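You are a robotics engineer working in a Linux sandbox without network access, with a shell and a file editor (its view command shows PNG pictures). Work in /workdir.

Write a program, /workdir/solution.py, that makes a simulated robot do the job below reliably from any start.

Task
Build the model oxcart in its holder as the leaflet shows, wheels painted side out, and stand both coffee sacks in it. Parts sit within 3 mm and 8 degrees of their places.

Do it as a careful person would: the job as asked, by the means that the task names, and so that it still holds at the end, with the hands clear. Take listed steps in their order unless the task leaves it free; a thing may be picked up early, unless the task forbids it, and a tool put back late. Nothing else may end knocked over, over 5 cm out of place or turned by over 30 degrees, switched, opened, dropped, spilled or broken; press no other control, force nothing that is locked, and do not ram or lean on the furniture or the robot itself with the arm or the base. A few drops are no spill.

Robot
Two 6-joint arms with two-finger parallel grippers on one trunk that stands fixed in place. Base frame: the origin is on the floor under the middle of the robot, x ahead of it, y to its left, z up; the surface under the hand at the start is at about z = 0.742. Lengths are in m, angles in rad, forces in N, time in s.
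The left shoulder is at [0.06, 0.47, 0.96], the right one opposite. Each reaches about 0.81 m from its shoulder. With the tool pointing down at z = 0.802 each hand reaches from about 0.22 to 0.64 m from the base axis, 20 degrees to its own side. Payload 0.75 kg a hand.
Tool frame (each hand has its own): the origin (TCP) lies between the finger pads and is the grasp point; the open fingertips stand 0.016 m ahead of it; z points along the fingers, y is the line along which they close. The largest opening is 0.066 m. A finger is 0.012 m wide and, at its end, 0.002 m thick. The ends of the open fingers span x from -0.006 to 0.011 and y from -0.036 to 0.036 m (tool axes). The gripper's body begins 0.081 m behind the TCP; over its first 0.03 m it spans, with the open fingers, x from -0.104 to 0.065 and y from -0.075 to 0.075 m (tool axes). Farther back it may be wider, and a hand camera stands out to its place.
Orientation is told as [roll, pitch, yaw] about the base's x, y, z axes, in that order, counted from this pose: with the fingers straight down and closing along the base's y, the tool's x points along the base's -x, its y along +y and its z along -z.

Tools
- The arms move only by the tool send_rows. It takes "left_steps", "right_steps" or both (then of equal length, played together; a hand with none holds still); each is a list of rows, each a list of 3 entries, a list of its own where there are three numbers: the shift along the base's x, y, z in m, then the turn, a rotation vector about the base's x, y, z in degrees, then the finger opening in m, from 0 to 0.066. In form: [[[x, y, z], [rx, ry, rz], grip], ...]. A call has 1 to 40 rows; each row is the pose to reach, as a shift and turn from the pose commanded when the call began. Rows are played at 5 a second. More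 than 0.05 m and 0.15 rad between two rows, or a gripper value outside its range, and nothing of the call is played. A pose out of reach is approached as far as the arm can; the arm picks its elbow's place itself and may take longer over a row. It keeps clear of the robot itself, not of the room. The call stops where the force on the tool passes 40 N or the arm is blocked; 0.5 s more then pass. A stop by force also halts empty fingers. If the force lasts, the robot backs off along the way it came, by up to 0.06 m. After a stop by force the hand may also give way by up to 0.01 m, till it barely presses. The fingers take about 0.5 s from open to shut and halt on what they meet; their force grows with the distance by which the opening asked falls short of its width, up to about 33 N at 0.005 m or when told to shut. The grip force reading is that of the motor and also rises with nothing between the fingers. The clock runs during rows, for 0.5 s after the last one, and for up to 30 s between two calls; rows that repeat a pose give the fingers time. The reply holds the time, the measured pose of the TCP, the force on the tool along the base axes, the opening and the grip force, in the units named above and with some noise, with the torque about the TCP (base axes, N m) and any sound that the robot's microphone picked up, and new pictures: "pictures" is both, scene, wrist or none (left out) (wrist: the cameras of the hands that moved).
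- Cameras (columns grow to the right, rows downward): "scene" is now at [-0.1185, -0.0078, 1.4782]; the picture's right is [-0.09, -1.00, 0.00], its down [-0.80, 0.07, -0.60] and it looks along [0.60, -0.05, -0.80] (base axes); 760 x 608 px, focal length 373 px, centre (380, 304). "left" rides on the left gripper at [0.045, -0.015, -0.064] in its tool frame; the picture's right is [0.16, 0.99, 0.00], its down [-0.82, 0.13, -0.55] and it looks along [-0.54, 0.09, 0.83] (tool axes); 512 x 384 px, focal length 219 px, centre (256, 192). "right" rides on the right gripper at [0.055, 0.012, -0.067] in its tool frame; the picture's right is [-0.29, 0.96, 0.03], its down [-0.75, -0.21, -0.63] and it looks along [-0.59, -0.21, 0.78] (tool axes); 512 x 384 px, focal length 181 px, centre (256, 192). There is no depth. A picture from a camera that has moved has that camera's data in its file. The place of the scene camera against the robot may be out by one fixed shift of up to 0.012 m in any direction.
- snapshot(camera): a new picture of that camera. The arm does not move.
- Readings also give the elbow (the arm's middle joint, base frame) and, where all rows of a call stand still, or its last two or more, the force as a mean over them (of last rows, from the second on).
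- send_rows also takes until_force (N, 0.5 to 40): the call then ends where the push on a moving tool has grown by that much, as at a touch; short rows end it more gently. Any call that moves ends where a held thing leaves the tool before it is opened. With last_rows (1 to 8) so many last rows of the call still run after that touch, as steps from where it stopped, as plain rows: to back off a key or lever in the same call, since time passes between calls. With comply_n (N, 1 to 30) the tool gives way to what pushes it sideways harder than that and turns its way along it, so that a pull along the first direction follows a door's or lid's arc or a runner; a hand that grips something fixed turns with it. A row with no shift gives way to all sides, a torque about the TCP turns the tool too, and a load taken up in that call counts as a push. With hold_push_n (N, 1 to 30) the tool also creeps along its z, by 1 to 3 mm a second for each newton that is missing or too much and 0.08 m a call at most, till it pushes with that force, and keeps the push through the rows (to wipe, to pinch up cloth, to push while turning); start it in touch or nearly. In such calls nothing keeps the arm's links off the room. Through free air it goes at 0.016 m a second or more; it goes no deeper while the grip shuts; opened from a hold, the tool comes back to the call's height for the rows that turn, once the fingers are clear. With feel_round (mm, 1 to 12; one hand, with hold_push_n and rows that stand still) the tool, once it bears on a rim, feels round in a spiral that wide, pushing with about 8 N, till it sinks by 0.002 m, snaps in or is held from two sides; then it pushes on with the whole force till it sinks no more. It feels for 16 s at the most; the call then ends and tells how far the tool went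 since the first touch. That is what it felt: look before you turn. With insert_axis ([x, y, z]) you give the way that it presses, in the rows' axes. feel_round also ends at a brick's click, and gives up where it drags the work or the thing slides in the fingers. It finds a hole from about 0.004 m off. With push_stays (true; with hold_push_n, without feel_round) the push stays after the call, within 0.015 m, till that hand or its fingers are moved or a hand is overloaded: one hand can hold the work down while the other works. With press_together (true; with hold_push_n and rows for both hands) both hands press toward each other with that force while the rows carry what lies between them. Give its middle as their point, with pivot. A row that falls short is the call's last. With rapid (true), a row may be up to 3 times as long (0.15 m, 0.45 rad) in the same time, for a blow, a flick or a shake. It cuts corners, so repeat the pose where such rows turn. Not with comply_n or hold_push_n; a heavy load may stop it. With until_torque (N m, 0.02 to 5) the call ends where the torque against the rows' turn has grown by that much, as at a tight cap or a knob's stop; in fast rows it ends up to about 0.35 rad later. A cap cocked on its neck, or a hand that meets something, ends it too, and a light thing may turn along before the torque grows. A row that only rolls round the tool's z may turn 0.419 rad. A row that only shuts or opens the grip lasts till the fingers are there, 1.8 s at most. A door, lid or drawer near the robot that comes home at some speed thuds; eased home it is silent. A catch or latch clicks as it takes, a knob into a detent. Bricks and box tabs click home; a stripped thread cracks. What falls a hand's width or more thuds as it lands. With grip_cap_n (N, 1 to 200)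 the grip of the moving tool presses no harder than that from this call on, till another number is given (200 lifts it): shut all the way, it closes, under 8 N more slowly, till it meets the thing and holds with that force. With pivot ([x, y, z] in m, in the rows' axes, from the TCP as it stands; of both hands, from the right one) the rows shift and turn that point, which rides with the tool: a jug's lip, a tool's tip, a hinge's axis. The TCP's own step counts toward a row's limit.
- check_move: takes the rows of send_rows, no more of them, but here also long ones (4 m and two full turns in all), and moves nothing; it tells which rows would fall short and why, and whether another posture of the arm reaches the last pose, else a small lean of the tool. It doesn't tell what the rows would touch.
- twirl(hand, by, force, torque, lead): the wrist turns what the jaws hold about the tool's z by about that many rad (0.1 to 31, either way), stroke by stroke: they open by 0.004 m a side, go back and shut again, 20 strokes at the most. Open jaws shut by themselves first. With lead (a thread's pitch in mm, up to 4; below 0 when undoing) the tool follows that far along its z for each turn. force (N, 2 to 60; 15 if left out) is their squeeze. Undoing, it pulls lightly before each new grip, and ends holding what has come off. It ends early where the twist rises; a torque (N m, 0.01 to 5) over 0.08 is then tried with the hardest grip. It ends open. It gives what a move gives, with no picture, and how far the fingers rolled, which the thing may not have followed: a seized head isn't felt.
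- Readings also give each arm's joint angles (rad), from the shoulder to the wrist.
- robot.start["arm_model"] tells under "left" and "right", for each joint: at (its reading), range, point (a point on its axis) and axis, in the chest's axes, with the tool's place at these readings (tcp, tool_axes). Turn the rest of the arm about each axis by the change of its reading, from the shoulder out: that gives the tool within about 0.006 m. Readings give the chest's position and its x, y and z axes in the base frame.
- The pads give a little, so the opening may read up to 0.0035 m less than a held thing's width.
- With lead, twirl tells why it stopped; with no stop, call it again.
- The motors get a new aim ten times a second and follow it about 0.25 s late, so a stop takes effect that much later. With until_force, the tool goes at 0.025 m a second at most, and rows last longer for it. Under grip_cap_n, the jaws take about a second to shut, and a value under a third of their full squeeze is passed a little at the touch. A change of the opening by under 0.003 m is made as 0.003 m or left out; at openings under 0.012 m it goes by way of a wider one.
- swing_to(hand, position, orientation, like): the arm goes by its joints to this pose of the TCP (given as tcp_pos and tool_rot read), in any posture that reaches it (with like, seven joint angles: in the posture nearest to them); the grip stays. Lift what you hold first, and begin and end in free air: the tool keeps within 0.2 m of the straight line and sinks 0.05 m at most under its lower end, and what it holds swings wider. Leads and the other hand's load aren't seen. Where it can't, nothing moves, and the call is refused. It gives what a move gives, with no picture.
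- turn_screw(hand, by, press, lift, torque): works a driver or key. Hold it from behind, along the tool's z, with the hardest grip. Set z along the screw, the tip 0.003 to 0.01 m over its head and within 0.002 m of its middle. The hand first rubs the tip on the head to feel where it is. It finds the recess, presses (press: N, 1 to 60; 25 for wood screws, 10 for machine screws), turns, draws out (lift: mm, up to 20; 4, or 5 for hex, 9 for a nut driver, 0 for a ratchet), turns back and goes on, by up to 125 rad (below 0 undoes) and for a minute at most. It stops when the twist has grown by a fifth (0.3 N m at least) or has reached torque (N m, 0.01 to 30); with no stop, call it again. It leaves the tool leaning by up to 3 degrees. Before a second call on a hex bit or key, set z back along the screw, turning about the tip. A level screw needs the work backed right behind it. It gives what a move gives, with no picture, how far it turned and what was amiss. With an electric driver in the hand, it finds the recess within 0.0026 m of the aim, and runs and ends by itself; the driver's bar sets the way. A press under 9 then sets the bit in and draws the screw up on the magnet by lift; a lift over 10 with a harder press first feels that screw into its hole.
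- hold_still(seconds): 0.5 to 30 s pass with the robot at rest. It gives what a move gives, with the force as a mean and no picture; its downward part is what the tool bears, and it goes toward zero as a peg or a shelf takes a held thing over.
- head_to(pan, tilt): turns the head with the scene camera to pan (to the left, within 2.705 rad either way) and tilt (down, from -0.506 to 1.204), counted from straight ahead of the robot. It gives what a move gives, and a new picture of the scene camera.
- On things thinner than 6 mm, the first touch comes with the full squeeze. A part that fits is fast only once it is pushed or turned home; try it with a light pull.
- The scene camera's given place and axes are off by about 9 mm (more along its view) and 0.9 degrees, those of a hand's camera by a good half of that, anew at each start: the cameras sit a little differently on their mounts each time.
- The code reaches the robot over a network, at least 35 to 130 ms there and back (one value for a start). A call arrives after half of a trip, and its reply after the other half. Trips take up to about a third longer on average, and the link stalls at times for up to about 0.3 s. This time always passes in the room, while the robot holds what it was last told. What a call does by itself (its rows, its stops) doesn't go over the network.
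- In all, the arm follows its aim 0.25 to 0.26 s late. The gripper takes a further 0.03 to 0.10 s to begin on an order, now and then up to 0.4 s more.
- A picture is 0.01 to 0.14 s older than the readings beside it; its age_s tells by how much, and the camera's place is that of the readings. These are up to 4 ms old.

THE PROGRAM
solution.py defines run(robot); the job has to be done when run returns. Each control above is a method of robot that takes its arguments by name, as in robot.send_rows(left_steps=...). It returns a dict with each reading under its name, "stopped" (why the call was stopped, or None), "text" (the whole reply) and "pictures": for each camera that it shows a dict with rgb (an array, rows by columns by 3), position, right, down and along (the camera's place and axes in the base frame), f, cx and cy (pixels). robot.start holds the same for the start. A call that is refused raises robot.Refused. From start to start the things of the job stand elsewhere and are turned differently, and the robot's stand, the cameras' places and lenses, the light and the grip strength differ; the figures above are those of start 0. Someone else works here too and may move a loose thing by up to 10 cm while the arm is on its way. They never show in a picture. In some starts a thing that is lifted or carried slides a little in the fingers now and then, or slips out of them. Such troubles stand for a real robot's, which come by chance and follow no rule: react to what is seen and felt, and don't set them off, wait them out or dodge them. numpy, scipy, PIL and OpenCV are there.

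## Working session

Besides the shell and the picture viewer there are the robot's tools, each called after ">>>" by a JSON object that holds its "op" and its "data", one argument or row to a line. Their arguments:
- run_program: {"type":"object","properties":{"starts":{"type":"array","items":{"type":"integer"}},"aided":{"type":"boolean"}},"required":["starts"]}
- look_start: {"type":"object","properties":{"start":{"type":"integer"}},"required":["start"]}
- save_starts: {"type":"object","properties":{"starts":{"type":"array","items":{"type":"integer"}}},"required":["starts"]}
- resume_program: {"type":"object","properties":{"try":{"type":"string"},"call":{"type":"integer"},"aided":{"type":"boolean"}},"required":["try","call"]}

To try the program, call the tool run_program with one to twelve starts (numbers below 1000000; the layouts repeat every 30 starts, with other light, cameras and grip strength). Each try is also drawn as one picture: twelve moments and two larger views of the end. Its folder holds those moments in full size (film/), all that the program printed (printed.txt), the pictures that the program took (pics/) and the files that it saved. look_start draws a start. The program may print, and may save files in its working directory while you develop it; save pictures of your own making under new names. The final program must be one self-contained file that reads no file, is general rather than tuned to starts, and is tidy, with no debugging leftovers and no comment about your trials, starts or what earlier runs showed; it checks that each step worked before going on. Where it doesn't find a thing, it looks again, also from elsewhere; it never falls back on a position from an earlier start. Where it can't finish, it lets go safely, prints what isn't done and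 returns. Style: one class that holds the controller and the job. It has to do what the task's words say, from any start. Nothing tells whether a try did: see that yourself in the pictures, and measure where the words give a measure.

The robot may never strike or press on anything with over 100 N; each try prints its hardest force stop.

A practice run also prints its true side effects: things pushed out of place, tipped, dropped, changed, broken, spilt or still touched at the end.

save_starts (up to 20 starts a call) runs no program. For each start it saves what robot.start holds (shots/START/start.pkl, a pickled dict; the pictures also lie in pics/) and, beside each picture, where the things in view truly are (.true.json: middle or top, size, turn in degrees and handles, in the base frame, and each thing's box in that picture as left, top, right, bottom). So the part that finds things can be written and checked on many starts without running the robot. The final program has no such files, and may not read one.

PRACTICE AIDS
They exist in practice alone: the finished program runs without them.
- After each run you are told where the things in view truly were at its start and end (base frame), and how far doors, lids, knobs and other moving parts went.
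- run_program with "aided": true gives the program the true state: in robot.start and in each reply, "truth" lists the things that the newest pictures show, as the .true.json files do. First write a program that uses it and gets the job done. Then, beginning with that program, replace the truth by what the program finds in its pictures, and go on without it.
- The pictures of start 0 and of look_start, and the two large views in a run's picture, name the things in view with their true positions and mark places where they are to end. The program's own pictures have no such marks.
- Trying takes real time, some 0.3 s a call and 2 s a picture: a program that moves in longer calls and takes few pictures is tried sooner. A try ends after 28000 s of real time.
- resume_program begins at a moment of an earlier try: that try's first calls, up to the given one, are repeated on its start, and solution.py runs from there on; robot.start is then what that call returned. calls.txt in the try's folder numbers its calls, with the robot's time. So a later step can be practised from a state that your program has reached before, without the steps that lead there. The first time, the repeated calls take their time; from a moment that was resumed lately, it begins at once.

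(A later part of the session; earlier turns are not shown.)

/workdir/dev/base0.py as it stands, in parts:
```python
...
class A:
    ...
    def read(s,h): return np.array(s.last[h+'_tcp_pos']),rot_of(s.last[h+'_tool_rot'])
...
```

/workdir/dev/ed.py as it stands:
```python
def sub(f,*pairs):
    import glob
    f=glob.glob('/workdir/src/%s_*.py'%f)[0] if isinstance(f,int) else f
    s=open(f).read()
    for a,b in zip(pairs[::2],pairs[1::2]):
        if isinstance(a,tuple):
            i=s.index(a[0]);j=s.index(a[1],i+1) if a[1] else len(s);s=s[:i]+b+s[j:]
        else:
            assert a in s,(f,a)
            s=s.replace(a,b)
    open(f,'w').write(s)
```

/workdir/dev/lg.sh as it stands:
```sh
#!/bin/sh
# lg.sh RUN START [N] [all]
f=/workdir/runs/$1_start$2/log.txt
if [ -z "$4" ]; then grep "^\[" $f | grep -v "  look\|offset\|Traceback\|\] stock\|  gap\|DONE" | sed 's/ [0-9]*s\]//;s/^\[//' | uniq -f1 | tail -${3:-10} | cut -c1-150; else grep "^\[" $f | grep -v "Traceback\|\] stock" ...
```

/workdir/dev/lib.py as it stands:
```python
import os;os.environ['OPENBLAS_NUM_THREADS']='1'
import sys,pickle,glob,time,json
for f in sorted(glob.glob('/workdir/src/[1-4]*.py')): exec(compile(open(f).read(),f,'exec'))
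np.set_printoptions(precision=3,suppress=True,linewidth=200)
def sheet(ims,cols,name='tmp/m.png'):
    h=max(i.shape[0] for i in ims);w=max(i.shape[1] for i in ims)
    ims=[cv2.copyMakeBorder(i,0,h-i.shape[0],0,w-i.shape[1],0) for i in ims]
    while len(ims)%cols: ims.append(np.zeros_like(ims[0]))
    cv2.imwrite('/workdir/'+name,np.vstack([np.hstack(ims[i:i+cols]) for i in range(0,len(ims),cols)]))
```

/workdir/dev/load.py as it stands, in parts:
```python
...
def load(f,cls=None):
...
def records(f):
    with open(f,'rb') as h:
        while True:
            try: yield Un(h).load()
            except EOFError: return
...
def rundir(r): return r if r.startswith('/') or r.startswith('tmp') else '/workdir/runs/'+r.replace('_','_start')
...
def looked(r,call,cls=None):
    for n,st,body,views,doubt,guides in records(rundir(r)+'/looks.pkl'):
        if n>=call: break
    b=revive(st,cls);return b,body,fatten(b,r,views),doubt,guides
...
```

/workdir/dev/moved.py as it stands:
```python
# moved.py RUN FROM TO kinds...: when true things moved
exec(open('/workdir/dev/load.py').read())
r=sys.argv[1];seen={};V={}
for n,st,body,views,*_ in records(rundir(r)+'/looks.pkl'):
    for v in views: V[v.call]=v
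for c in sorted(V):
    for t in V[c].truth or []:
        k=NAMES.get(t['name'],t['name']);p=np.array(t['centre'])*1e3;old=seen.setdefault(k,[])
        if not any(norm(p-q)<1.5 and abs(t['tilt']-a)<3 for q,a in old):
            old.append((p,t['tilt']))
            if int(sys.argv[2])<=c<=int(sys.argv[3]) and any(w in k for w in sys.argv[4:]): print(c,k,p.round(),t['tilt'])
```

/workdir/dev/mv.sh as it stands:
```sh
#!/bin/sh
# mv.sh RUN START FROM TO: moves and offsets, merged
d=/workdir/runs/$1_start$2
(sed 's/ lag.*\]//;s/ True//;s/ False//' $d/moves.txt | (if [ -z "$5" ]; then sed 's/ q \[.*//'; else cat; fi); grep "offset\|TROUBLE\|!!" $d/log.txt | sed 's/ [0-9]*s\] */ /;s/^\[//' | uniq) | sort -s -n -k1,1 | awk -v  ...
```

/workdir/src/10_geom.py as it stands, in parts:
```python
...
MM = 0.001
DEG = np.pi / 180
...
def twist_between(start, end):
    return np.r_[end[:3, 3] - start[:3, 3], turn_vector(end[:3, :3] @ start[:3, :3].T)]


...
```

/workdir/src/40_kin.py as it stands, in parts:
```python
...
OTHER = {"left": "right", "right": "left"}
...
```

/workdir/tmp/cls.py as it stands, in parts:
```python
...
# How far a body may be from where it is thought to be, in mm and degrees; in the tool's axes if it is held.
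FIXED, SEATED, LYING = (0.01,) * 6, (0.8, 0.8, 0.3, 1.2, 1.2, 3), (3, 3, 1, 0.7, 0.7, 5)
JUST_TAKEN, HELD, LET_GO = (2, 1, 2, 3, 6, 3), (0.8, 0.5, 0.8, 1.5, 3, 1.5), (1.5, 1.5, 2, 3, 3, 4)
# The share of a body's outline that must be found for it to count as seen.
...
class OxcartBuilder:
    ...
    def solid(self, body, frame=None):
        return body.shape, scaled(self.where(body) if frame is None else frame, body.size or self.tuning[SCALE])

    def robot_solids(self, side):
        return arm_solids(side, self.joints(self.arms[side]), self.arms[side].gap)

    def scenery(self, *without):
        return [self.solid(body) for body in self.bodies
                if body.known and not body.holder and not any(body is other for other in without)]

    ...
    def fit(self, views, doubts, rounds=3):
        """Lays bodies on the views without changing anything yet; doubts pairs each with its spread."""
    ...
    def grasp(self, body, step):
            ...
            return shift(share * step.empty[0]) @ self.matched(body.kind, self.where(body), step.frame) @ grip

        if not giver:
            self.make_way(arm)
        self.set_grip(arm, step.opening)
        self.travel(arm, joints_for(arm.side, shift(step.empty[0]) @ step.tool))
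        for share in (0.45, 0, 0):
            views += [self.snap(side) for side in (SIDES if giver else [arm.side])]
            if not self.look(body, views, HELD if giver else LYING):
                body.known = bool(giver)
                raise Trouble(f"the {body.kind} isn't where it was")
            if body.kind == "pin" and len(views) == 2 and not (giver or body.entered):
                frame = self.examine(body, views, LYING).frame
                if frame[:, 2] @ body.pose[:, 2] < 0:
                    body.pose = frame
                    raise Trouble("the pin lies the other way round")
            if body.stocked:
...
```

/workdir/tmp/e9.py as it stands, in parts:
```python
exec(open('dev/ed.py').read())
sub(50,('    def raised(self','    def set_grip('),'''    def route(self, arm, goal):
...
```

```bash
cd /workdir && cat > tmp/a.py <<'E'
exec(open('/workdir/dev/load.py').read())
for c in (557,635,693,695):
    b,body,views,doubt,guides=looked('026_88',c)
    for d,r in ((LYING,3),(np.multiply(LYING,3),4),((3,3,1,.7,.7,1),3),((2,2,1,.7,.7,1.5),3)):
        R=b.fit(views,[(body,d),(b.cart,FIXED)],r)[0]
        print(c,d,round(R.score,2),round(R.backing,2),R.count,twist_between(body.pose,R.frame)/([MM]*3+[DEG]*3))
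E
python tmp/a.py; sed -n 95,200p src/30_vision.py
```

```text
557 (3, 3, 1, 0.7, 0.7, 5) 1.1 0.55 205 [ 4.57 -3.42  1.25  0.21 -0.1  16.09]
557 [ 9.   9.   3.   2.1  2.1 15. ] 1.11 0.55 204 [ 4.49 -2.96  1.84  1.66  0.69 16.31]
557 (3, 3, 1, 0.7, 0.7, 1) 0.92 0.34 322 [-2.11  1.17  0.26  0.28 -0.03  0.4 ]
557 (2, 2, 1, 0.7, 0.7, 1.5) 0.92 0.34 322 [-2.08  1.12  0.28  0.28 -0.03  0.46]
635 (3, 3, 1, 0.7, 0.7, 5) 1.11 0.54 205 [ 5.77 -3.79  0.86  0.05  0.28 16.31]
635 [ 9.   9.   3.   2.1  2.1 15. ] 1.1 0.54 205 [ 5.69 -3.85  1.21  1.21  1.1  16.63]
635 (3, 3, 1, 0.7, 0.7, 1) 0.88 0.32 326 [-0.71  0.91 -0.14  0.27  0.38  0.93]
635 (2, 2, 1, 0.7, 0.7, 1.5) 0.88 0.32 326 [-0.71  0.91 -0.21  0.27  0.38  1.12]
693 (3, 3, 1, 0.7, 0.7, 5) 0.9 0.33 324 [-0.91 -0.48  0.3  -0.05  0.38  0.54]
693 [ 9.   9.   3.   2.1  2.1 15. ] 1.1 0.53 203 [ 6.08 -4.95  1.54  0.48  0.65 16.96]
693 (3, 3, 1, 0.7, 0.7, 1) 0.93 0.34 327 [-1.42  0.22  0.13  0.06  0.39  0.5 ]
693 (2, 2, 1, 0.7, 0.7, 1.5) 0.93 0.34 326 [-1.41  0.18  0.09  0.06  0.39  0.56]
695 (3, 3, 1, 0.7, 0.7, 5) 0.8 0.28 637 [ 2.63 -1.95  0.56  0.13 -0.09  4.14]
695 [ 9.   9.   3.   2.1  2.1 15. ] 1.06 0.47 422 [ 7.19 -4.4   1.55 -0.07 -0.18 16.62]
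695 (3, 3, 1, 0.7, 0.7, 1) 0.87 0.31 649 [-0.4   1.46 -0.01  0.37  0.22 -0.15]
695 (2, 2, 1, 0.7, 0.7, 1.5) 0.88 0.31 648 [-0.39  1.47  0.05  0.38  0.23 -0.16]

def support(place, rating, moved, blur):
    """How well the found steps back each edge sample when it is moved by so many pixels."""
    return rating * np.exp(-0.5 * ((place - moved[:, None]) / blur) ** 2)


def settle_fit(slopes, place, rating, weight, origin, step, blurs):
    """Iterates soft matches and least squares under a unit prior about -origin."""
    for blur in blurs:
        moved = slopes @ step
        share = support(place, rating, moved, blur)
        share /= share.sum(axis=1, keepdims=True) + 0.15
        trust = weight / max(blur * 0.6, 0.4) ** 2
        information = slopes.T @ (slopes * (trust * share.sum(axis=1))[:, None]) + np.eye(len(step))
        step = np.linalg.solve(information, slopes.T @ (trust * (share * place).sum(axis=1)) - origin)
    merit = weight @ np.log(1 + support(place, rating, slopes @ step, 0.8).max(axis=1) / 0.15)
    return merit - 0.25 * ((origin + step) ** 2).sum(), step, information


def likely_steps(slopes, place, rating, weight, rng, count=3000):
    """The best few of many draws from the prior, taken along the ways that move the picture most."""
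    _, strength, ways = np.linalg.svd(slopes * np.sqrt(weight / weight.sum())[:, None], full_matrices=False)
    ways = ways[:max(1, min(4, (strength > 1.2).sum()))]
    blur = np.clip(strength[0] / 4, 1.5, 3)
    reach = int(np.abs(place).max()) + 6
    grid = np.arange(-reach, reach + 1, dtype=np.float32)
    misses = np.minimum(((np.float32(place.T)[..., None] - grid) / np.float32(blur)) ** 2, 30)
    table = (np.float32(rating.T)[..., None] * np.exp(-0.5 * misses)).max(axis=0)
    draws = rng.normal(size=(count, len(ways))) * 1.2
    moved = np.clip(np.rint(draws @ (ways @ slopes.T)).astype(int) + reach, 0, 2 * reach)
    merit = table[np.arange(len(table)), moved] @ weight - 0.1 * (draws ** 2).sum(axis=1)
    steps = []
    for _ in range(6):
        best = merit.argmax()
        steps.append(draws[best] @ ways)
        merit[norm((draws - draws[best]) * strength[:len(ways)]) < 1.5 * blur] = -np.inf
    return steps


def fit_models(sights, place_all, mean, covariance, rounds=3):
    """Finds the unknowns that lay the models on the pictures.

    place_all(values) gives each sight's model-to-camera matrix. Returns the values and their
    covariance, and notes on each sight how much of it shows and how well it agrees.
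    """
    spread, axes = np.linalg.eigh(covariance)
    root = axes * np.sqrt(np.maximum(spread, 1e-16))
    placed = place_all(mean)
    change = np.stack([(place_all(mean + 1e-5 * e) - placed)[:, :3].reshape(-1, 12) / 1e-5
                       for e in np.eye(len(mean))], axis=2) @ root
    state, information = np.zeros(len(mean)), np.eye(len(mean))
    rng = np.random.default_rng(0)
    for stage in range(rounds):
        shown = []
        for sight, matrix, slope in zip(sights, place_all(mean + root @ state), change):
            edges = visible_edges(sight.view, sight.shape, matrix, sight.screens)
            sight.edges, sight.count, sight.score = edges, len(edges.index), 0.0
            if sight.count >= 6:
                edges.slopes = edges.lever @ slope
                doubt = np.percentile(norm(edges.slopes), 80)
                find_steps(sight.view, edges, int(np.clip(3 * doubt + 2, 4, (45, 8, 4)[min(stage, 2)])))
                edges.weight = np.full(sight.count, 1 / (2 + sight.count / 60))
                shown.append(sight)
        if not shown:
            return mean, covariance
        data = [np.concatenate([getattr(s.edges, name) for s in shown]) for name in ("slopes", "place", "rating", "weight")]
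        starts = [np.zeros(len(mean))]
        if stage == 0 and np.percentile(norm(data[0]), 90) > 1.5:
            starts += likely_steps(*data, rng)
        blurs = ((3, 2.2, 1.6, 1.2, 0.9, 0.8), (1.6, 1.2, 0.9, 0.7), (0.8, 0.65, 0.6))[min(stage, 2)]
        _, step, information = max((settle_fit(*data, state, start, blurs) for start in starts), key=lambda r: r[0])
        state = state + step
        for sight in shown:
            edges = sight.edges
            edges.backing = support(edges.place, edges.rating, edges.slopes @ step, 0.9).max(axis=1)
            sight.score = np.average(np.minimum(edges.backing / 0.4, 1), weights=1 - 0.65 * edges.crease)
    return mean + root @ state, root @ np.linalg.solve(information, root.T)


def darkness(sight):
    """How much darker the picture is just inside a sight's outline than just outside it."""
    if not sight.count:
        return 0.0
    colours = np.float32(look_up(sight.view.rgb, sight.edges.pixel[:, None] + sight.edges.normal[:, None] * [[-1.5], [1.5]]))
    return np.minimum(np.diff(grey(colours), axis=1), 60).mean()


def shrunk(view, step):
    """The view's colours and edge directions as bytes, with one cell to so many pixels."""
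    if step not in view.cache:
        colours = cv2.GaussianBlur(view.rgb.astype(np.float32), (0, 0), 0.55 * step)[::step, ::step]
        across, down = (cv2.Sobel(colours - 0.4 * grey(colours), -1, *order) / 4
                        for order in ((1, 0), (0, 1)))
        xx, yy, xy = dot(across, across), dot(down, down), dot(across, down)
        floor = (4 + 0.08 * grey(colours)[..., 0]) ** 2 + 0.25 * cv2.dilate(xx + yy, np.ones((3, 3)))
        gain = 1.25 / (xx + yy + floor)
        directions = np.dstack([(xx - yy) * gain, 2 * xy * gain, np.ones_like(gain)])
        view.cache[step] = np.uint8(colours + 0.5), np.uint8(100 * directions + 128.5)
    return view.cache[step]


def paint_map(view, step, paint):
    if (step, paint) not in view.cache:
        view.cache[step, paint] = np.uint8(255 * likeness(shrunk(view, step)[0], PALETTE[paint]))
    return view.cache[step, paint]
```

```bash
cd /workdir && python dev/moved.py 026_88 60 200 '' | tail -30; dev/lg.sh 026 88 150 175 | cut -c1-220; dev/mv.sh 026 88 150 175 | cut -c1-200; tail -30 runs/026_start88/printed.txt | cut -c1-200 | tail -5; ls runs/026_start88
```

```text
70 post [626. 179. 801.] 0
70 post [641. 132. 801.] 0
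70 post [656.  84. 801.] 0
70 post [671.  37. 801.] 0
70 pin [588. 378. 755.] 90
70 pin [458. 245. 755.] 90
70 pin [736. 317. 755.] 90
70 side board [ 468. -192.  785.] 0
70 side board [ 503. -263.  785.] 0
70 end board [ 486. -227.  785.] 0
70 end board [ 521. -299.  785.] 0
70 yoke [316. 317. 760.] 0
88 collar [ 617. -145.  785.] 0
91 collar [368.  33. 790.] 12
100 collar [370.  36. 753.] 0
110 collar [317. -88. 785.] 0
112 collar [493. 311. 788.] 1
120 collar [495. 306. 753.] 0
127 wheel [394. 135. 794.] 0
131 wheel [517.  90. 806.] 90
136 wheel [517.  79. 808.] 90
139 wheel [518.  70. 808.] 90
147 wheel [516.  24. 808.] 90
176 side board [ 482. -302.  785.] 7
176 side board [ 511. -373.  785.] 0
176 end board [ 496. -336.  785.] 0
176 end board [ 525. -410.  785.] 0
191 wheel [ 310. -306.  793.] 0
195 wheel [ 511. -164.  827.] 90
200 wheel [ 511. -163.  808.] 90
153 offset [-0.5 0.8 0.6]
153 offset [-0.5 0.8 0.6]
153 look whee 0.90/0.66 rW148:0.9 rC282:0.8 lW383:0.9 lC193:0.6 d [-0.5 -0.3 0.2 -0.4 -0.0 0.3] w [-0.5 -0.3 0.2]
153 offset [-0.5 0.9 1.2]
153 DONE wheel
153 PLAN 1 wheel  pR11>fR-79 [310.9 -308.8 747.6]
153 DRAG rack dR34 [495.0 -255.1 748.6] [-0.0 -28.0 0.0]
158 look rack 0.83/0.39 rR298:0.8 rC283:0.6 rR286:0.8 rC279:0.6 d [-0.0 0.8 0.6 -0.1 -0.6 -0.1] w [-0.0 0.8 0.6]
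159 gap 0.0 of 0.0
162 look rack 0.84/0.41 rR305:0.8 rC285:0.6 rR285:0.8 rC280:0.6 rR20:1.0 rC293:0.7 d [0.9 0.2 -0.2 -0.1 -0.3 0.2] w [0.9 0.2 -0.2]
173 SEEK rack True ([500.7 -364.2 748.4] [-0.0 -0.0 1.0]) [(0.78 1089) (0.62 942) (0.67 1141) (0.57 1135) (0.3 1096)]
173 PLAN 1 wheel  pR33>fR-58 [310.9 -308.8 747.6]
151 l - 0.008 go [-2.6 37.3 14.3] err [-0.0 -0.4 -3.0]
153 offset [-0.5 0.8 0.6]
153 offset [-0.5 0.9 1.2]
154 l - go [-182.4 447.1 273.2] err [0.1 0.7 2.1]
155 r - go [46.5 -332.1 -14.3] err [0.9 -0.8 1.8]
157 r - go [-29.7 23.1 -2.6] err [-0.0 0.1 -0.9]
161 r - go [20.9 109.9 -44.9] err [0.9 0.7 1.2]
163 r - 0.008 go [-0.2 -0.3 -31.1] err [-0.8 1.0 0.7]
164 r - 0.008 go [0.8 -1.0 -0.7] err [-0.4 0.8 0.0]
165 r - 0.003 go [0.4 -28.8 -8.0] err [-1.0 5.1 0.6]
166 r - 0.008 go [0.0 -0.0 38.0] err [3.5 -3.2 -1.6]
167 r - go [3.9 -152.7 61.0] err [1.3 -0.4 -0.9]
170 r - go [-1.9 37.0 10.7] err [0.4 0.8 0.3]
172 r - go [-53.1 48.5 -21.1] err [0.5 0.6 -0.3]
175 r - go [-97.2 -51.1 -54.4] err [2.6 1.4 0.7]
co~ co~ wh (drag)wh co co pi pi po po po*** FAILED po po*** FAILED po*** FAILED po*** FAILED Not done: post, side board, side board, end board, end board, yoke, pin, sack, sack
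too many troubles
calls 697 clock 1465 real 1958 wait 1174 cpu 367
calls.txt
ckpt.pkl
film
film.png
log.txt
looks.pkl
moves.txt
pics
printed.txt
solution.py
stock.pkl
v
```

```bash
cd /workdir && cat > tmp/e.py <<'E'
exec(open('dev/ed.py').read())
sub(50,'''        return [self.solid(body) for body in self.bodies
                if body.known and body.holder is not arm] + self.robot_solids(OTHER[arm.side])''','''        """All that the arm keeps clear of, a missing body's last place included."""
        return [self.solid(body) for body in self.bodies
                if body.pose is not None and body.holder is not arm] + self.robot_solids(OTHER[arm.side])''',
'''FIXED, SEATED, LYING = (0.01,) * 6, (0.8, 0.8, 0.3, 1.2, 1.2, 3), (3, 3, 1, 0.7, 0.7, 5)
''','''FIXED, SEATED = (0.01,) * 6, (0.8, 0.8, 0.3, 1.2, 1.2, 3)
STOCKED, LYING = (2.5, 2.5, 1, 0.7, 0.7, 1.3), (3, 3, 1, 0.7, 0.7, 5)
''')
sub(75,'HELD if giver else LYING','HELD if giver else STOCKED if body.stocked else LYING')
E
python tmp/e.py; dev/lg.sh 026 50 192 310 | grep -v offset | cut -c1-190
```

```text
192 look whee 0.99/0.74 lW339:1.0 lC120:0.8 d [-0.0 -0.0 0.0 -0.0 0.0 -0.0] w [-0.5 0.3 -0.5]
192 PLAN 0 wheel  fL-68 [322.2 128.6 764.5]
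199 look whee 0.78/0.58 rW143:0.8 rC294:1.0 rW202:0.5 rC240:0.8 lW338:0.9 lC125:0.8 d [0.1 -0.0 -0.1 -0.2 -0.2 -0.1] w [-1.2 0.2 -1.6]
202 look whee 0.77/0.59 lW338:1.0 lC142:0.8 rW188:0.5 rC239:0.8 d [-0.0 0.0 -0.0 0.0 0.2 -0.0] w [0.2 0.5 0.2]
205 look whee 0.93/0.72 lW336:1.0 lC157:0.8 rW183:0.9 rC234:0.9 d [-0.0 -0.0 0.0 -0.4 1.2 -0.2] w [0.6 1.4 -0.7]
213 look whee 0.91/0.64 lW327:0.9 lC196:0.7 rW161:0.9 rC228:0.6 d [-0.5 -0.0 -0.3 1.3 -4.5 -0.8] w [-0.4 -1.4 1.7]
216 look whee 0.86/0.62 lW326:0.9 lC189:0.6 rW153:0.8 rC223:0.6 d [-0.6 -0.1 -0.1 -0.1 -0.7 -0.7] w [-0.4 0.0 -0.3]
222 look whee 0.91/0.68 rW174:0.9 rC230:0.7 lW394:0.9 lC235:0.7 d [-0.5 -1.3 0.4 -0.2 -0.1 -0.3] w [-0.5 -1.3 0.4]
239 look whee 0.74/0.55 rW316:0.6 rC279:0.9 lW394:0.7 lC262:0.9 lW431:0.9 lC189:0.8 d [-1.5 -0.6 -0.1 -0.1 0.3 0.0] w [-1.5 -0.6 -0.1]
239 TROUBLE the wheel isn't in its place
239 PLAN press wheel pL67
244 look whee 0.87/0.62 lW375:0.9 lC144:0.8 d [-0.2 -0.0 0.2 0.1 0.1 -0.1] w [-0.2 -0.0 0.2]
246 look whee 0.88/0.62 lW372:0.9 lC140:0.8 lW400:0.9 lC111:0.7 d [0.0 0.1 0.1 0.1 -0.0 0.0] w [0.0 0.1 0.1]
248 look whee 0.86/0.60 lW372:0.9 lC139:0.8 lW400:0.9 lC110:0.7 lW355:0.8 lC97:0.7 d [0.1 0.2 0.2 0.2 0.1 0.1] w [0.1 0.2 0.2]
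249 gap 23.0 of 23.86
254 look whee 0.74/0.55 rW92:0.7 rC235:1.0 rW142:0.5 rC273:0.9 lW331:0.9 lC101:0.7 d [-0.1 -0.0 0.2 0.1 -0.0 0.0] w [0.3 -0.1 -0.4]
257 look whee 0.74/0.53 lW331:0.9 lC98:0.8 rW143:0.6 rC275:0.9 d [0.0 0.0 -0.1 -0.0 -0.1 -0.1] w [-0.1 0.1 0.3]
260 look whee 0.76/0.54 lW333:0.9 lC103:0.8 rW146:0.6 rC277:0.9 d [0.0 -0.0 -0.0 0.1 0.0 -0.0] w [-0.0 0.0 0.0]
264 look whee 0.78/0.55 lW333:0.9 lC115:0.8 rW160:0.7 rC271:0.9 d [-0.0 -0.1 -0.0 0.2 -0.0 -0.0] w [-0.4 0.4 -0.3]
269 look whee 0.80/0.59 rW173:0.7 rC270:0.9 lW413:0.8 lC164:0.7 d [0.4 0.4 -0.3 -0.0 -0.1 -0.1] w [0.4 0.4 -0.3]
269 DONE wheel
269 PLAN 1 wheel  pR44>fR-48 [304.4 -173.6 733.2]
273 look whee 0.94/0.68 rW397:0.9 rC23:0.6 d [-1.5 -0.0 -0.2 0.0 -0.4 -0.1] w [-1.5 -0.0 -0.2]
275 look whee 0.96/0.69 rW397:0.9 rC23:0.7 rW354:1.0 rC0:0.0 d [0.0 -0.5 0.5 -0.2 0.2 -0.0] w [0.0 -0.5 0.5]
279 look whee 0.97/0.70 rW397:0.9 rC23:0.7 rW355:1.0 rC0:0.0 rW329:1.0 rC0:0.0 d [0.3 -0.6 0.7 -0.1 0.1 0.1] w [0.3 -0.6 0.7]
283 gap 23.0 of 23.86
285 look whee 0.96/0.71 rW289:1.0 rC0:0.0 d [-0.0 -0.0 0.0 -0.0 0.0 -0.0] w [0.0 -0.0 -0.0]
285 PLAN 1 wheel  fR-46 [302.5 -173.6 765.2]
286 !! send_rows stopped in row 8 (right hand): the held thing left the tool; the commanded pose is now the measured one ['stopped in row 8 (right hand): the held thing left the tool; the co
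288 TROUBLE stopped in row 8 (right hand): the held thing left the tool; the commanded pose is now the measured one
289 gap 0.0 of 23.86
305 SEEK wheel True ([310.2 -152.5 732.6] [-0.0 -0.0 1.0]) [(0.85 2675) (0.3 829) (0.25 886) (0.2 891) (0.16 611) (0.16 444) (0.15 368)]
305 PLAN 1 wheel  pR44>fR-46 [310.2 -152.5 732.6]
308 look whee 0.95/0.67 rW394:0.9 rC134:0.6 d [-1.3 -0.3 0.1 0.1 -0.2 -0.3] w [-1.3 -0.3 0.1]
310 look whee 0.96/0.69 rW394:0.9 rC133:0.6 rW353:1.0 rC58:0.8 d [0.2 0.0 0.3 -0.0 -0.1 0.0] w [0.2 0.0 0.3]
```

```bash
cd /workdir && dev/lg.sh 026 50 505 600 | cut -c1-170; echo; dev/lg.sh 026 50 1114 1230 | cut -c1-170
```

```text
506 gap 9.7 of 10.54
508 look pin 0.83/0.51 rP61:0.8 rC44:0.9 d [-0.0 0.1 0.0 0.0 -0.0 -0.4] w [-0.7 0.5 0.1]
508 PLAN 5 pin  fR-80d4 [268.4 -154.1 772.1]
515 look pin 0.86/0.51 lP40:0.9 lC262:1.0 lP39:0.9 lC268:1.0 rP61:0.8 rC125:0.8 d [-0.1 -0.0 0.1 0.0 -0.1 0.2] w [0.4 -0.5 -0.9]
518 look pin 0.88/0.52 lP35:0.9 lC266:1.0 rP61:0.9 rC139:0.9 d [0.1 -0.3 0.0 0.0 0.1 -0.5] w [0.2 -0.3 0.0]
518 sag 0.64
519 offset [12.9 0.6 0.3]
521 look pin 0.87/0.50 lP30:0.9 lC256:1.0 rP45:0.8 rC135:0.9 d [-0.2 -0.1 0.2 0.2 -0.2 -0.8] w [0.2 -0.2 0.1]
521 sag 0.65
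521 offset [13.0 0.1 0.9]
521 offset [13.0 0.1 0.9]
522 offset [4.5 0.9 0.2]
522 offset [4.5 0.9 0.2]
524 look pin 0.72/0.40 lP23:0.9 lC251:1.0 rP36:0.6 rC143:0.8 d [0.2 0.1 -0.2 -0.4 1.1 1.4] w [-0.4 -0.1 -0.1]
524 sag 0.72
524 offset [4.5 0.1 1.6]
529 offset [4.4 0.1 1.7]
529 offset [4.4 0.1 1.7]
529 look pin 0.94/0.63 lP34:1.0 lC258:1.0 rP61:0.9 rC113:0.8 d [0.0 0.6 0.3 -0.2 -0.1 -1.1] w [0.0 0.6 0.3]
529 offset [4.3 1.0 2.1]
544 look pin 0.92/0.63 rP32:0.9 rC242:0.9 rP40:0.8 rC220:0.9 rP49:0.9 rC208:0.9 d [-0.0 -0.4 -0.4 -0.4 0.0 -0.1] w [-0.0 -0.4 -0.4]
544 offset [4.4 0.8 0.8]
544 TROUBLE the pin isn't in its place
544 FAILED pin
559 look pin 0.91/0.61 rP29:0.9 rC186:0.9 rP32:0.9 rC117:0.9 rP30:0.9 rC173:0.9 d [0.3 -0.6 -1.0 -0.2 -0.1 -0.0] w [0.3 -0.6 -1.0]
559 SEEK pin True ([458.9 -76.7 797.3] [0.0 -0.0 1.0]) [(0.88 143)]
559 REVIEW
573 offset [-0.1 0.9 0.2]
573 offset [-0.1 0.9 0.2]
573 look whee 0.81/0.59 lW399:0.8 lC247:0.9 rW383:0.9 rC208:0.8 rW398:0.9 rC202:0.9 d [-0.3 -0.5 0.2 0.1 0.0 0.0] w [-0.3 -0.5 0.2]
573 offset [0.1 1.0 0.4]
573 offset [0.9 0.4 2.8]
573 offset [0.9 0.4 2.8]
573 look coll 0.91/0.65 lC38:0.9 lC248:0.9 rC43:0.9 rC207:0.8 rC41:0.9 rC203:0.9 d [0.0 0.2 -0.0 0.6 0.9 -0.2] w [0.0 0.2 -0.0]
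573 offset [0.8 0.4 1.9]
573 offset [4.3 0.9 1.2]
573 PLAN press pin pR11
576 look pin 0.91/0.54 rP44:0.9 rC187:0.9 d [-0.1 0.0 0.2 -0.2 0.4 0.6] w [-0.1 0.0 0.2]
578 look pin 0.90/0.52 rP45:0.9 rC186:1.0 rP49:0.9 rC172:0.9 d [-0.1 0.1 0.6 0.1 0.7 0.9] w [-0.1 0.1 0.6]
580 look pin 0.89/0.50 rP45:0.9 rC186:0.9 rP49:0.9 rC171:0.9 rP50:0.9 rC127:0.9 d [0.1 -0.0 0.3 -0.0 0.2 1.2] w [0.1 -0.0 0.3]
581 gap 9.7 of 10.54
581 offset [5.5 0.8 1.9]
586 look pin 0.81/0.41 lP21:0.7 lC216:0.9 lP21:0.8 lC253:0.9 rP29:0.8 rC132:0.9 d [0.2 -0.1 0.2 0.2 1.5 0.0] w [-0.2 0.3 -0.2]
589 look pin 0.80/0.45 lP23:0.9 lC249:0.9 rP32:0.7 rC133:0.9 d [0.1 -0.0 -0.1 -0.3 -0.3 -0.1] w [-0.1 -0.0 -0.3]
589 sag 1.81
590 offset [3.3 1.7 0.4]
592 look pin 0.85/0.45 lP21:0.9 lC250:0.8 rP28:0.8 rC122:0.9 d [0.5 0.2 -0.9 -0.0 -0.1 -0.1] w [-0.4 0.4 0.7]
592 sag 3.09
592 offset [4.1 2.0 0.2]
592 offset [4.1 2.0 0.2]
593 offset [2.3 1.6 0.4]
594 offset [0.4 2.1 0.4]
594 offset [0.4 2.1 0.4]
596 look pin 0.79/0.39 lP17:0.7 lC249:0.4 rP26:0.8 rC103:0.6 d [-0.5 -0.0 0.5 -0.1 -0.6 -0.0] w [-0.9 0.2 -1.3]
596 sag 2.19
596 offset [-1.0 2.3 0.4]

1114 look sack 0.74/0.39 rS108:0.7 rC0:0.0 d [-0.0 0.0 -0.2 0.0 -0.1 -0.2] w [0.1 0.0 0.1]
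1114 PLAN 17 sack  fR22 [322.9 -286.3 768.9]
1121 look sack 0.92/0.62 lS143:0.9 lC129:0.9 lS104:0.9 lC174:0.8 rS107:0.9 rC103:0.8 d [0.1 -0.4 0.5 0.7 0.4 -0.9] w [-0.3 -0.7 -0.5]
1124 look sack 0.91/0.63 lS98:0.9 lC172:0.8 rS109:0.9 rC107:0.8 d [-0.1 0.7 -0.7 -0.5 -0.5 -0.7] w [-0.6 0.4 0.6]
1125 offset [47.9 0.8 0.5]
1127 look sack 0.91/0.69 lS89:0.9 lC173:0.8 rS108:0.9 rC86:0.8 d [0.1 -0.1 -0.1 0.2 -0.0 -0.1] w [-0.4 -0.3 0.1]
1127 offset [47.9 0.9 0.5]
1127 offset [47.9 0.9 0.5]
1128 offset [40.8 1.2 0.1]
1129 offset [32.9 0.9 0.0]
1130 offset [24.9 1.3 0.1]
1131 offset [14.3 1.1 0.1]
1132 offset [3.1 1.6 0.2]
1133 offset [1.4 1.9 0.3]
1133 offset [1.4 1.9 0.3]
1135 look sack 0.90/0.61 lS34:0.9 lC173:0.8 rS108:0.9 rC60:0.8 d [-0.3 0.3 0.1 -0.3 -0.0 -0.4] w [-0.1 -0.1 0.1]
1135 offset [1.6 1.7 0.5]
1138 look sack 0.90/0.62 lS33:0.9 lC172:0.8 rS108:0.9 rC55:0.8 d [-0.0 0.1 -0.1 -0.1 -0.1 -0.1] w [0.1 0.2 0.2]
1139 offset [1.8 2.1 0.3]
1141 look sack 0.92/0.64 lS33:0.9 lC174:0.8 rS108:0.9 rC56:0.8 d [-0.7 0.1 -0.2 0.0 -0.7 -0.1] w [-0.9 -0.4 0.1]
1141 offset [1.9 1.2 0.4]
1141 offset [1.9 1.2 0.4]
1141 offset [1.9 1.2 0.4]
1143 look sack 0.92/0.64 lS33:0.9 lC174:0.8 rS108:0.9 rC57:0.8 d [0.1 0.1 -0.0 -0.1 0.1 -0.0] w [0.1 -0.1 0.0]
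1143 offset [1.9 1.1 0.3]
1148 offset [2.3 1.7 0.2]
1148 offset [2.3 1.7 0.2]
1148 look sack 0.91/0.59 lS58:0.8 lC174:0.8 rS125:1.0 rC119:0.8 d [0.7 -0.2 0.1 0.2 -0.1 0.3] w [0.7 -0.2 0.1]
1148 offset [1.7 2.4 0.1]
1164 look sack 0.95/0.63 lS84:1.0 lC227:0.9 rS110:1.0 rC157:0.7 lS120:1.0 lC155:0.8 d [-0.3 -0.0 -0.5 0.1 0.0 0.4] w [-0.3 -0.0 -0.5]
1164 offset [1.3 2.4 0.0]
1164 TROUBLE the sack isn't in its place
1164 offset [1.3 2.4 0.0]
1164 PLAN 17 sack  pL11>fL11 [430.9 10.5 813.0]
1169 look sack 0.95/0.59 lS134:0.9 lC61:0.8 d [0.3 -0.2 0.4 -0.1 -0.7 -1.2] w [0.3 -0.2 0.4]
1171 look sack 0.94/0.61 lS134:1.0 lC76:0.8 lS140:0.9 lC48:0.8 d [-0.1 0.2 0.1 -0.0 0.1 -0.3] w [-0.1 0.2 0.1]
1174 look sack 0.93/0.60 lS134:1.0 lC59:0.8 lS139:0.9 lC34:0.8 lS136:0.9 lC20:0.7 d [-0.0 -0.1 0.1 -0.1 -0.1 0.6] w [-0.0 -0.1 0.1]
1175 gap 18.6 of 18.49
1177 look sack 0.96/0.69 lS114:1.0 lC55:0.8 d [-0.0 -0.0 0.0 -0.1 -0.0 0.3] w [-0.2 -1.6 0.6]
1177 PLAN 17 sack  fL11 [429.9 7.0 881.3]
1184 look sack 0.88/0.56 rS132:0.9 rC134:0.9 rS135:0.8 rC110:0.9 lS113:0.9 lC62:0.7 d [-0.2 -0.3 0.5 0.1 0.1 0.8] w [1.0 0.3 -0.5]
1187 look sack 0.88/0.58 lS115:0.9 lC61:0.7 rS126:0.8 rC111:0.9 d [0.2 -0.0 -0.5 0.1 -0.1 -0.4] w [-1.2 0.2 -0.1]
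1188 offset [52.0 0.3 0.1]
1190 look sack 0.88/0.60 lS114:0.9 lC60:0.7 rS113:0.8 rC111:0.9 d [0.1 0.1 -0.4 -0.0 -0.1 -0.6] w [0.9 0.5 0.6]
1190 offset [52.6 1.0 0.1]
1190 offset [52.6 1.0 0.1]
1191 offset [42.4 2.8 0.4]
1192 offset [35.9 0.2 0.1]
1193 offset [28.4 1.2 0.1]
1194 offset [18.5 1.1 0.2]
1195 offset [8.8 1.8 0.3]
1196 offset [2.2 1.6 0.4]
1196 offset [2.2 1.6 0.4]
1198 look sack 0.91/0.58 lS115:0.9 lC49:0.7 rS47:0.9 rC111:0.9 d [0.3 0.0 -0.6 0.0 0.1 -0.5] w [-0.9 1.9 -0.7]
1198 offset [1.5 0.6 0.1]
1203 offset [1.4 1.2 0.2]
1203 offset [1.4 1.2 0.2]
1203 look sack 0.90/0.58 rS68:0.9 rC113:0.9 lS140:0.9 lC30:0.8 d [0.4 -0.8 0.3 -0.1 -0.0 0.3] w [0.4 -0.8 0.3]
1203 offset [1.3 0.8 0.5]
1203 DONE sack
1203 REVIEW
1219 offset [-0.1 1.1 0.4]
1219 offset [-0.1 1.1 0.4]
1219 look whee 0.76/0.56 lW105:0.6 lC202:0.9 lW117:0.8 lC173:0.8 lW398:0.7 lC71:0.9 d [-0.7 0.2 0.5 0.0 -0.1 -0.3] w [-0.7 0.2 0.5]
1219 offset [0.5 1.0 0.7]
1219 offset [0.1 1.0 0.4]
1219 offset [0.1 1.0 0.4]
1219 look whee 0.71/0.50 rW62:0.9 rC199:0.8 rW101:0.8 rC223:0.8 rW357:0.6 rC188:0.9 d [-0.1 0.4 0.4 0.2 -0.2 1.0] w [-0.1 0.4 0.4]
1219 offset [-3.3 0.9 4.1]
```

```bash
cd /workdir && ls dev; cat dev/debug.py; python - <<'E'
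exec(open('/workdir/dev/load.py').read())
V={}
for n,st,body,views,*_ in records(rundir('026_50')+'/looks.pkl'):
    for v in views: V[v.call]=v
for t in V[max(V)].truth: print(t)
E
```

```text
axle.py
base0.py
bundle.py
cmp.py
debug.py
ed.py
fake.py
inhand.py
lg.sh
lib.py
load.py
mk.sh
moved.py
mv.sh
off.py
par.json
pickscores.py
refit.py
shapes_p.py
sl.py
stall.py
t_job.py
t_mark.py
t_part.py
t_probe.py
t_survey.py
t_sysid.py
tr.sh
why.py


# ======================= development harness
import pickle, time, os, sys, traceback
cv2.setNumThreads(1)
try:
    import ctypes, glob as _g
    for _f in _g.glob(os.path.dirname(np.__file__)+'/../*.libs/*openblas*'):
        _l=ctypes.CDLL(_f)
        for _n in ('scipy_openblas_set_num_threads64_','scipy_openblas_set_num_threads','openblas_set_num_threads64_','openblas_set_num_threads'):
            if hasattr(_l,_n): getattr(_l,_n)(1)
except Exception: pass
np.set_printoptions(precision=2, suppress=True, linewidth=220, legacy='1.25')
class Counted:
    def __init__(s, robot): s.r=robot; s.start=robot.start; s.Refused=robot.Refused; s.n=0; s.clock=0; s.wait=0; s.truth={}
    def __getattr__(s, k):
        def f(**a):
            t=time.time(); s.n+=1; r=getattr(s.r,k)(**a); s.wait+=time.time()-t; s.clock=r.get('clock',s.clock); s.last=r
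            if r.get('truth'): s.truth=r['truth']
            if r.get('stopped') or 'heard' in r.get('text',''): LOG('!!',k,r.get('stopped'),[l for l in r['text'].split('\n') if 'heard' in l or 'stopped' in l])
            return r
        return f
def LOG(*a):
    with open('log.txt','a') as f: print(f'[{ROBOT.n} {ROBOT.clock:.0f}s]',*[round(float(x),2) if isinstance(x,(float,np.floating)) else x for x in a],file=f)
def strip(v): return Record(**{**{k:x for k,x in vars(v).items() if k not in('clear','robot')},'cache':{}})
class Pk(pickle.Pickler):
    def persistent_id(s,o):
        if isinstance(o,Record):
            for k,v in SHAPES.items():
                if v is o: return k
class Un(pickle.Unpickler):
    def persistent_load(s,k): return SHAPES[k]
def state(s): return {**{k:v for k,v in vars(s).items() if k not in('robot','seen','tried','rated')},'latest':{k:thin(v) for k,v in s.latest.items()}}
def thin(v): return Record(**{k:x for k,x in vars(v).items() if k not in('rgb','robot','cache')})
def show(c): return '>'.join(f"{s.action.__name__[0]}{s.arm.side[0].upper()}{np.arccos(-s.tool[2,2])/DEG*np.sign(s.tool[2,0]+1e-3):.0f}"+(f"d{s.drop}" if getattr(s,'drop',0) else '')+(f"!{x:.0f}" if (x:=s.cost+strain(joints_for(s.arm.side,s.tool)))>2.5 else '') for s in c)
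def r1(x): return np.round(x,1).tolist()
class Dev(OxcartBuilder):
    def learn_from(s, view, doubt):
        d=super().learn_from(view,doubt)
        return d
    def follow(s, arm, path, *a, **k):
        q0=s.joints(arm);super().follow(arm,path,*a,**k);T=links(arm.side,path[-1])[2]
        with open('moves.txt','a') as f: print(ROBOT.n,arm.side[0],arm.held.kind[:3] if arm.held else '-',*a,'go',r1((T-links(arm.side,q0)[2])[:3,3]*1e3),'err',r1((s.tool(arm)-T)[:3,3]*1e3),'q',r1((s.joints(arm)-path[-1])*1e3),'lag',r1((arm.aim-arm.read)*1e3),''.join(map(str,arm.way*1)), file=f)
    def snap(s, camera):
        v=super().snap(camera); v.truth=ROBOT.last.get('truth'); v.call=ROBOT.n; os.makedirs('v',exist_ok=True); cv2.imwrite('v/%d.png'%v.call,v.rgb); return v
    def look(s, body, views, doubt, guides=()):
        with open('looks.pkl','ab') as f: Pk(f).dump((ROBOT.n,state(s),body,[thin(v) for v in views],doubt,guides))
        p=body.pose; w=s.where(body)
        try: return super().look(body,views,doubt,guides)
        finally:
            r=s.seen;k=[1e3]*3+[1/DEG]*3
            LOG('  look',body.kind[:4],'%.2f/%.2f'%(r.score,r.backing),' '.join('%s%s%d:%.1f'%(x.view.camera[0],x.body.kind[0].upper(),x.count,x.score) for x in r.sights[-6:]),'d',r1(twist_between(p,body.pose)*k),'w',r1((s.where(body)-w)[:3,3]*1e3))
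    def offset(s, body, target):
        o=super().offset(body,target);LOG('  offset',r1(o));return o
    def set_grip(s, arm, opening):
        super().set_grip(arm,opening)
        if opening==0: LOG('  gap',arm.gap*1e3,'of',getattr(arm,'width',0)*1e3)
    def plan(s, body, target, aside=False):
        with open('ckpt.pkl','ab') as f: Pk(f).dump((ROBOT.n,state(s)))
        c=super().plan(body,target,aside);LOG('PLAN',([i for i,g in enumerate(LEAFLET) if g is target]+[-1])[0],body.kind,'aside'*aside,show(c),r1(s.where(body)[:3,3]*1e3));return c
    def plan_drag(s, body, strokes):
        c=super().plan_drag(body,strokes);LOG('DRAG',body.kind,show([c]),r1(body.pose[:3,3]*1e3),r1(c.stroke*1e3));print('(drag)',end='');return c
    def plan_sweep(s, body, strokes):
        c=super().plan_sweep(body,strokes);LOG('DRAG sweep',body.kind,r1(body.pose[:3,3]*1e3),r1(-c.target.way*c.target.depth));print('(sweep)',end='');return c
    def press_home(s, body, step):
        LOG('PLAN press',body.kind,show([step]));print('(press)',end='');return super().press_home(body,step)
    def sag(s, target, views):
        x=super().sag(target,views)
        if x: LOG('  sag',x)
        return x
    def has_risen(s, *a):
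        n=ROBOT.n;x=super().has_risen(*a);LOG('TROUBLE risen' if x else '  risen',np.array(s.tried),ROBOT.n-n);s.tried=[];return x
    def seek(s, body):
        try: return super().seek(body)
        finally: LOG('SEEK',body.kind,body.known,body.pose is None or (r1(body.pose[:3,3]*1e3),r1(body.pose[:3,2])),[(round(float(r.score),2),r.count) for r in getattr(s,'tried',[]) if hasattr(r,'score')])
    def recover(s, t, step):
        LOG('TROUBLE',t); s.troubles=getattr(s,'troubles',0)+1
        if s.troubles>LIMIT: raise SystemError('too many troubles')
        return super().recover(t,step)
    def bring(s, body, target, aside=False):
        t=getattr(s,'troubles',0);ok=super().bring(body,target,aside);t=getattr(s,'troubles',0)-t
        LOG('DONE' if ok else 'FAILED',body.kind);print(body.kind[:2]+'~'*aside+'*'*t+('' if ok else ' FAILED'),end=' ')
        if ROBOT.clock>UNTIL: raise SystemError('time')
        return ok
    def put_away(s, body):
        LOG('AWAY',body.kind);print('(away)',end='');return super().put_away(body)
    def review(s, bodies):
        with open('ckpt.pkl','ab') as f: Pk(f).dump((ROBOT.n,state(s)))
        LOG('REVIEW');return super().review(bodies)
    def take_stock(s, views):
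        super().take_stock(views);LOG('stock',r1(s.tuning*1e3),[x.kind for x in s.bodies if not x.known])
        with open('stock.pkl','wb') as f: Pk(f).dump((state(s),[thin(v) for v in views]))
LIMIT,UNTIL=12,1e9
def resume(b,run,call):
    with open(f'/workdir/runs/{run}/ckpt.pkl','rb') as f:
        while True:
            n,st=Un(f).load()
            if n==call: break
    vars(b).update(st);b.troubles=0;ROBOT.n=call;b.note(ROBOT.start)
    for v in b.latest.values(): v.rgb=np.zeros((384,512,3),np.uint8)
    for x in b.bodies:
        for k in ('home','entered'):
            g=getattr(x,k)
            if g: setattr(x,k,[t for t in LEAFLET if t.kind==g.kind and np.allclose(t.place,g.place,atol=3)][0])
def run(robot):
    global ROBOT
    ROBOT=Counted(robot); t=time.time(); b=Dev(ROBOT) if robot.start.get('clock',0)<1 else object.__new__(Dev); b.robot=ROBOT
    try: test(b)
    except Exception: LOG(traceback.format_exc()); print(traceback.format_exc()[-300:] if not isinstance(sys.exc_info()[1],SystemError) else sys.exc_info()[1])
    print(f'calls {ROBOT.n} clock {ROBOT.clock:.0f} real {time.time()-t:.0f} wait {ROBOT.wait:.0f} cpu {time.process_time():.0f}')
{'name': 'painted wheel', 'centre': [0.451, 0.077, 0.789], 'size': [0.102, 0.102, 0.022], 'yaw': -176.0, 'tilt': 90, 'foot_top_z': [0.726, 0.852]}
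{'name': 'axle collar', 'centre': [0.461, -0.062, 0.789], 'size': [0.02, 0.019, 0.008], 'yaw': 4.0, 'tilt': 90, 'foot_top_z': [0.775, 0.803]}
{'name': 'painted wheel', 'centre': [0.46, -0.046, 0.789], 'size': [0.102, 0.102, 0.022], 'yaw': 5.0, 'tilt': 90, 'foot_top_z': [0.736, 0.842]}
{'name': 'axle collar', 'centre': [0.45, 0.092, 0.789], 'size': [0.02, 0.019, 0.008], 'yaw': 4.0, 'tilt': 90, 'foot_top_z': [0.776, 0.802]}
{'name': 'grooved post', 'centre': [0.508, 0.055, 0.838], 'size': [0.015, 0.015, 0.071], 'yaw': -176.0, 'tilt': 0, 'foot_top_z': [0.802, 0.874]}
{'name': 'grooved post', 'centre': [0.514, -0.016, 0.838], 'size': [0.015, 0.015, 0.071], 'yaw': 94.0, 'tilt': 0, 'foot_top_z': [0.802, 0.874]}
{'name': 'grooved post', 'centre': [0.398, 0.047, 0.838], 'size': [0.015, 0.015, 0.071], 'yaw': -86.0, 'tilt': 0, 'foot_top_z': [0.802, 0.874]}
{'name': 'grooved post', 'centre': [0.403, -0.024, 0.838], 'size': [0.015, 0.015, 0.071], 'yaw': 2.0, 'tilt': 0, 'foot_top_z': [0.802, 0.874]}
{'name': 'linchpin', 'centre': [0.288, 0.003, 0.806], 'size': [0.011, 0.011, 0.031], 'yaw': 8.0, 'tilt': 0, 'foot_top_z': [0.79, 0.822]}
{'name': 'linchpin', 'centre': [0.449, 0.103, 0.792], 'size': [0.011, 0.011, 0.031], 'yaw': -10.0, 'tilt': 5, 'foot_top_z': [0.776, 0.809]}
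{'name': 'linchpin', 'centre': [0.462, -0.072, 0.792], 'size': [0.011, 0.011, 0.031], 'yaw': 147.0, 'tilt': 4, 'foot_top_z': [0.776, 0.809]}
{'name': 'side board', 'centre': [0.454, 0.051, 0.84], 'size': [0.102, 0.005, 0.053], 'yaw': 4.0, 'tilt': 0, 'foot_top_z': [0.814, 0.866]}
{'name': 'side board', 'centre': [0.459, -0.019, 0.84], 'size': [0.102, 0.005, 0.053], 'yaw': -176.0, 'tilt': 0, 'foot_top_z': [0.814, 0.866]}
{'name': 'end board', 'centre': [0.511, 0.02, 0.84], 'size': [0.062, 0.005, 0.053], 'yaw': -86.0, 'tilt': 0, 'foot_top_z': [0.814, 0.866]}
{'name': 'end board', 'centre': [0.401, 0.012, 0.84], 'size': [0.062, 0.005, 0.053], 'yaw': 94.0, 'tilt': 0, 'foot_top_z': [0.814, 0.866]}
{'name': 'ox yoke', 'centre': [0.288, 0.003, 0.804], 'size': [0.122, 0.015, 0.02], 'yaw': 94.0, 'tilt': 0, 'foot_top_z': [0.794, 0.815]}
```

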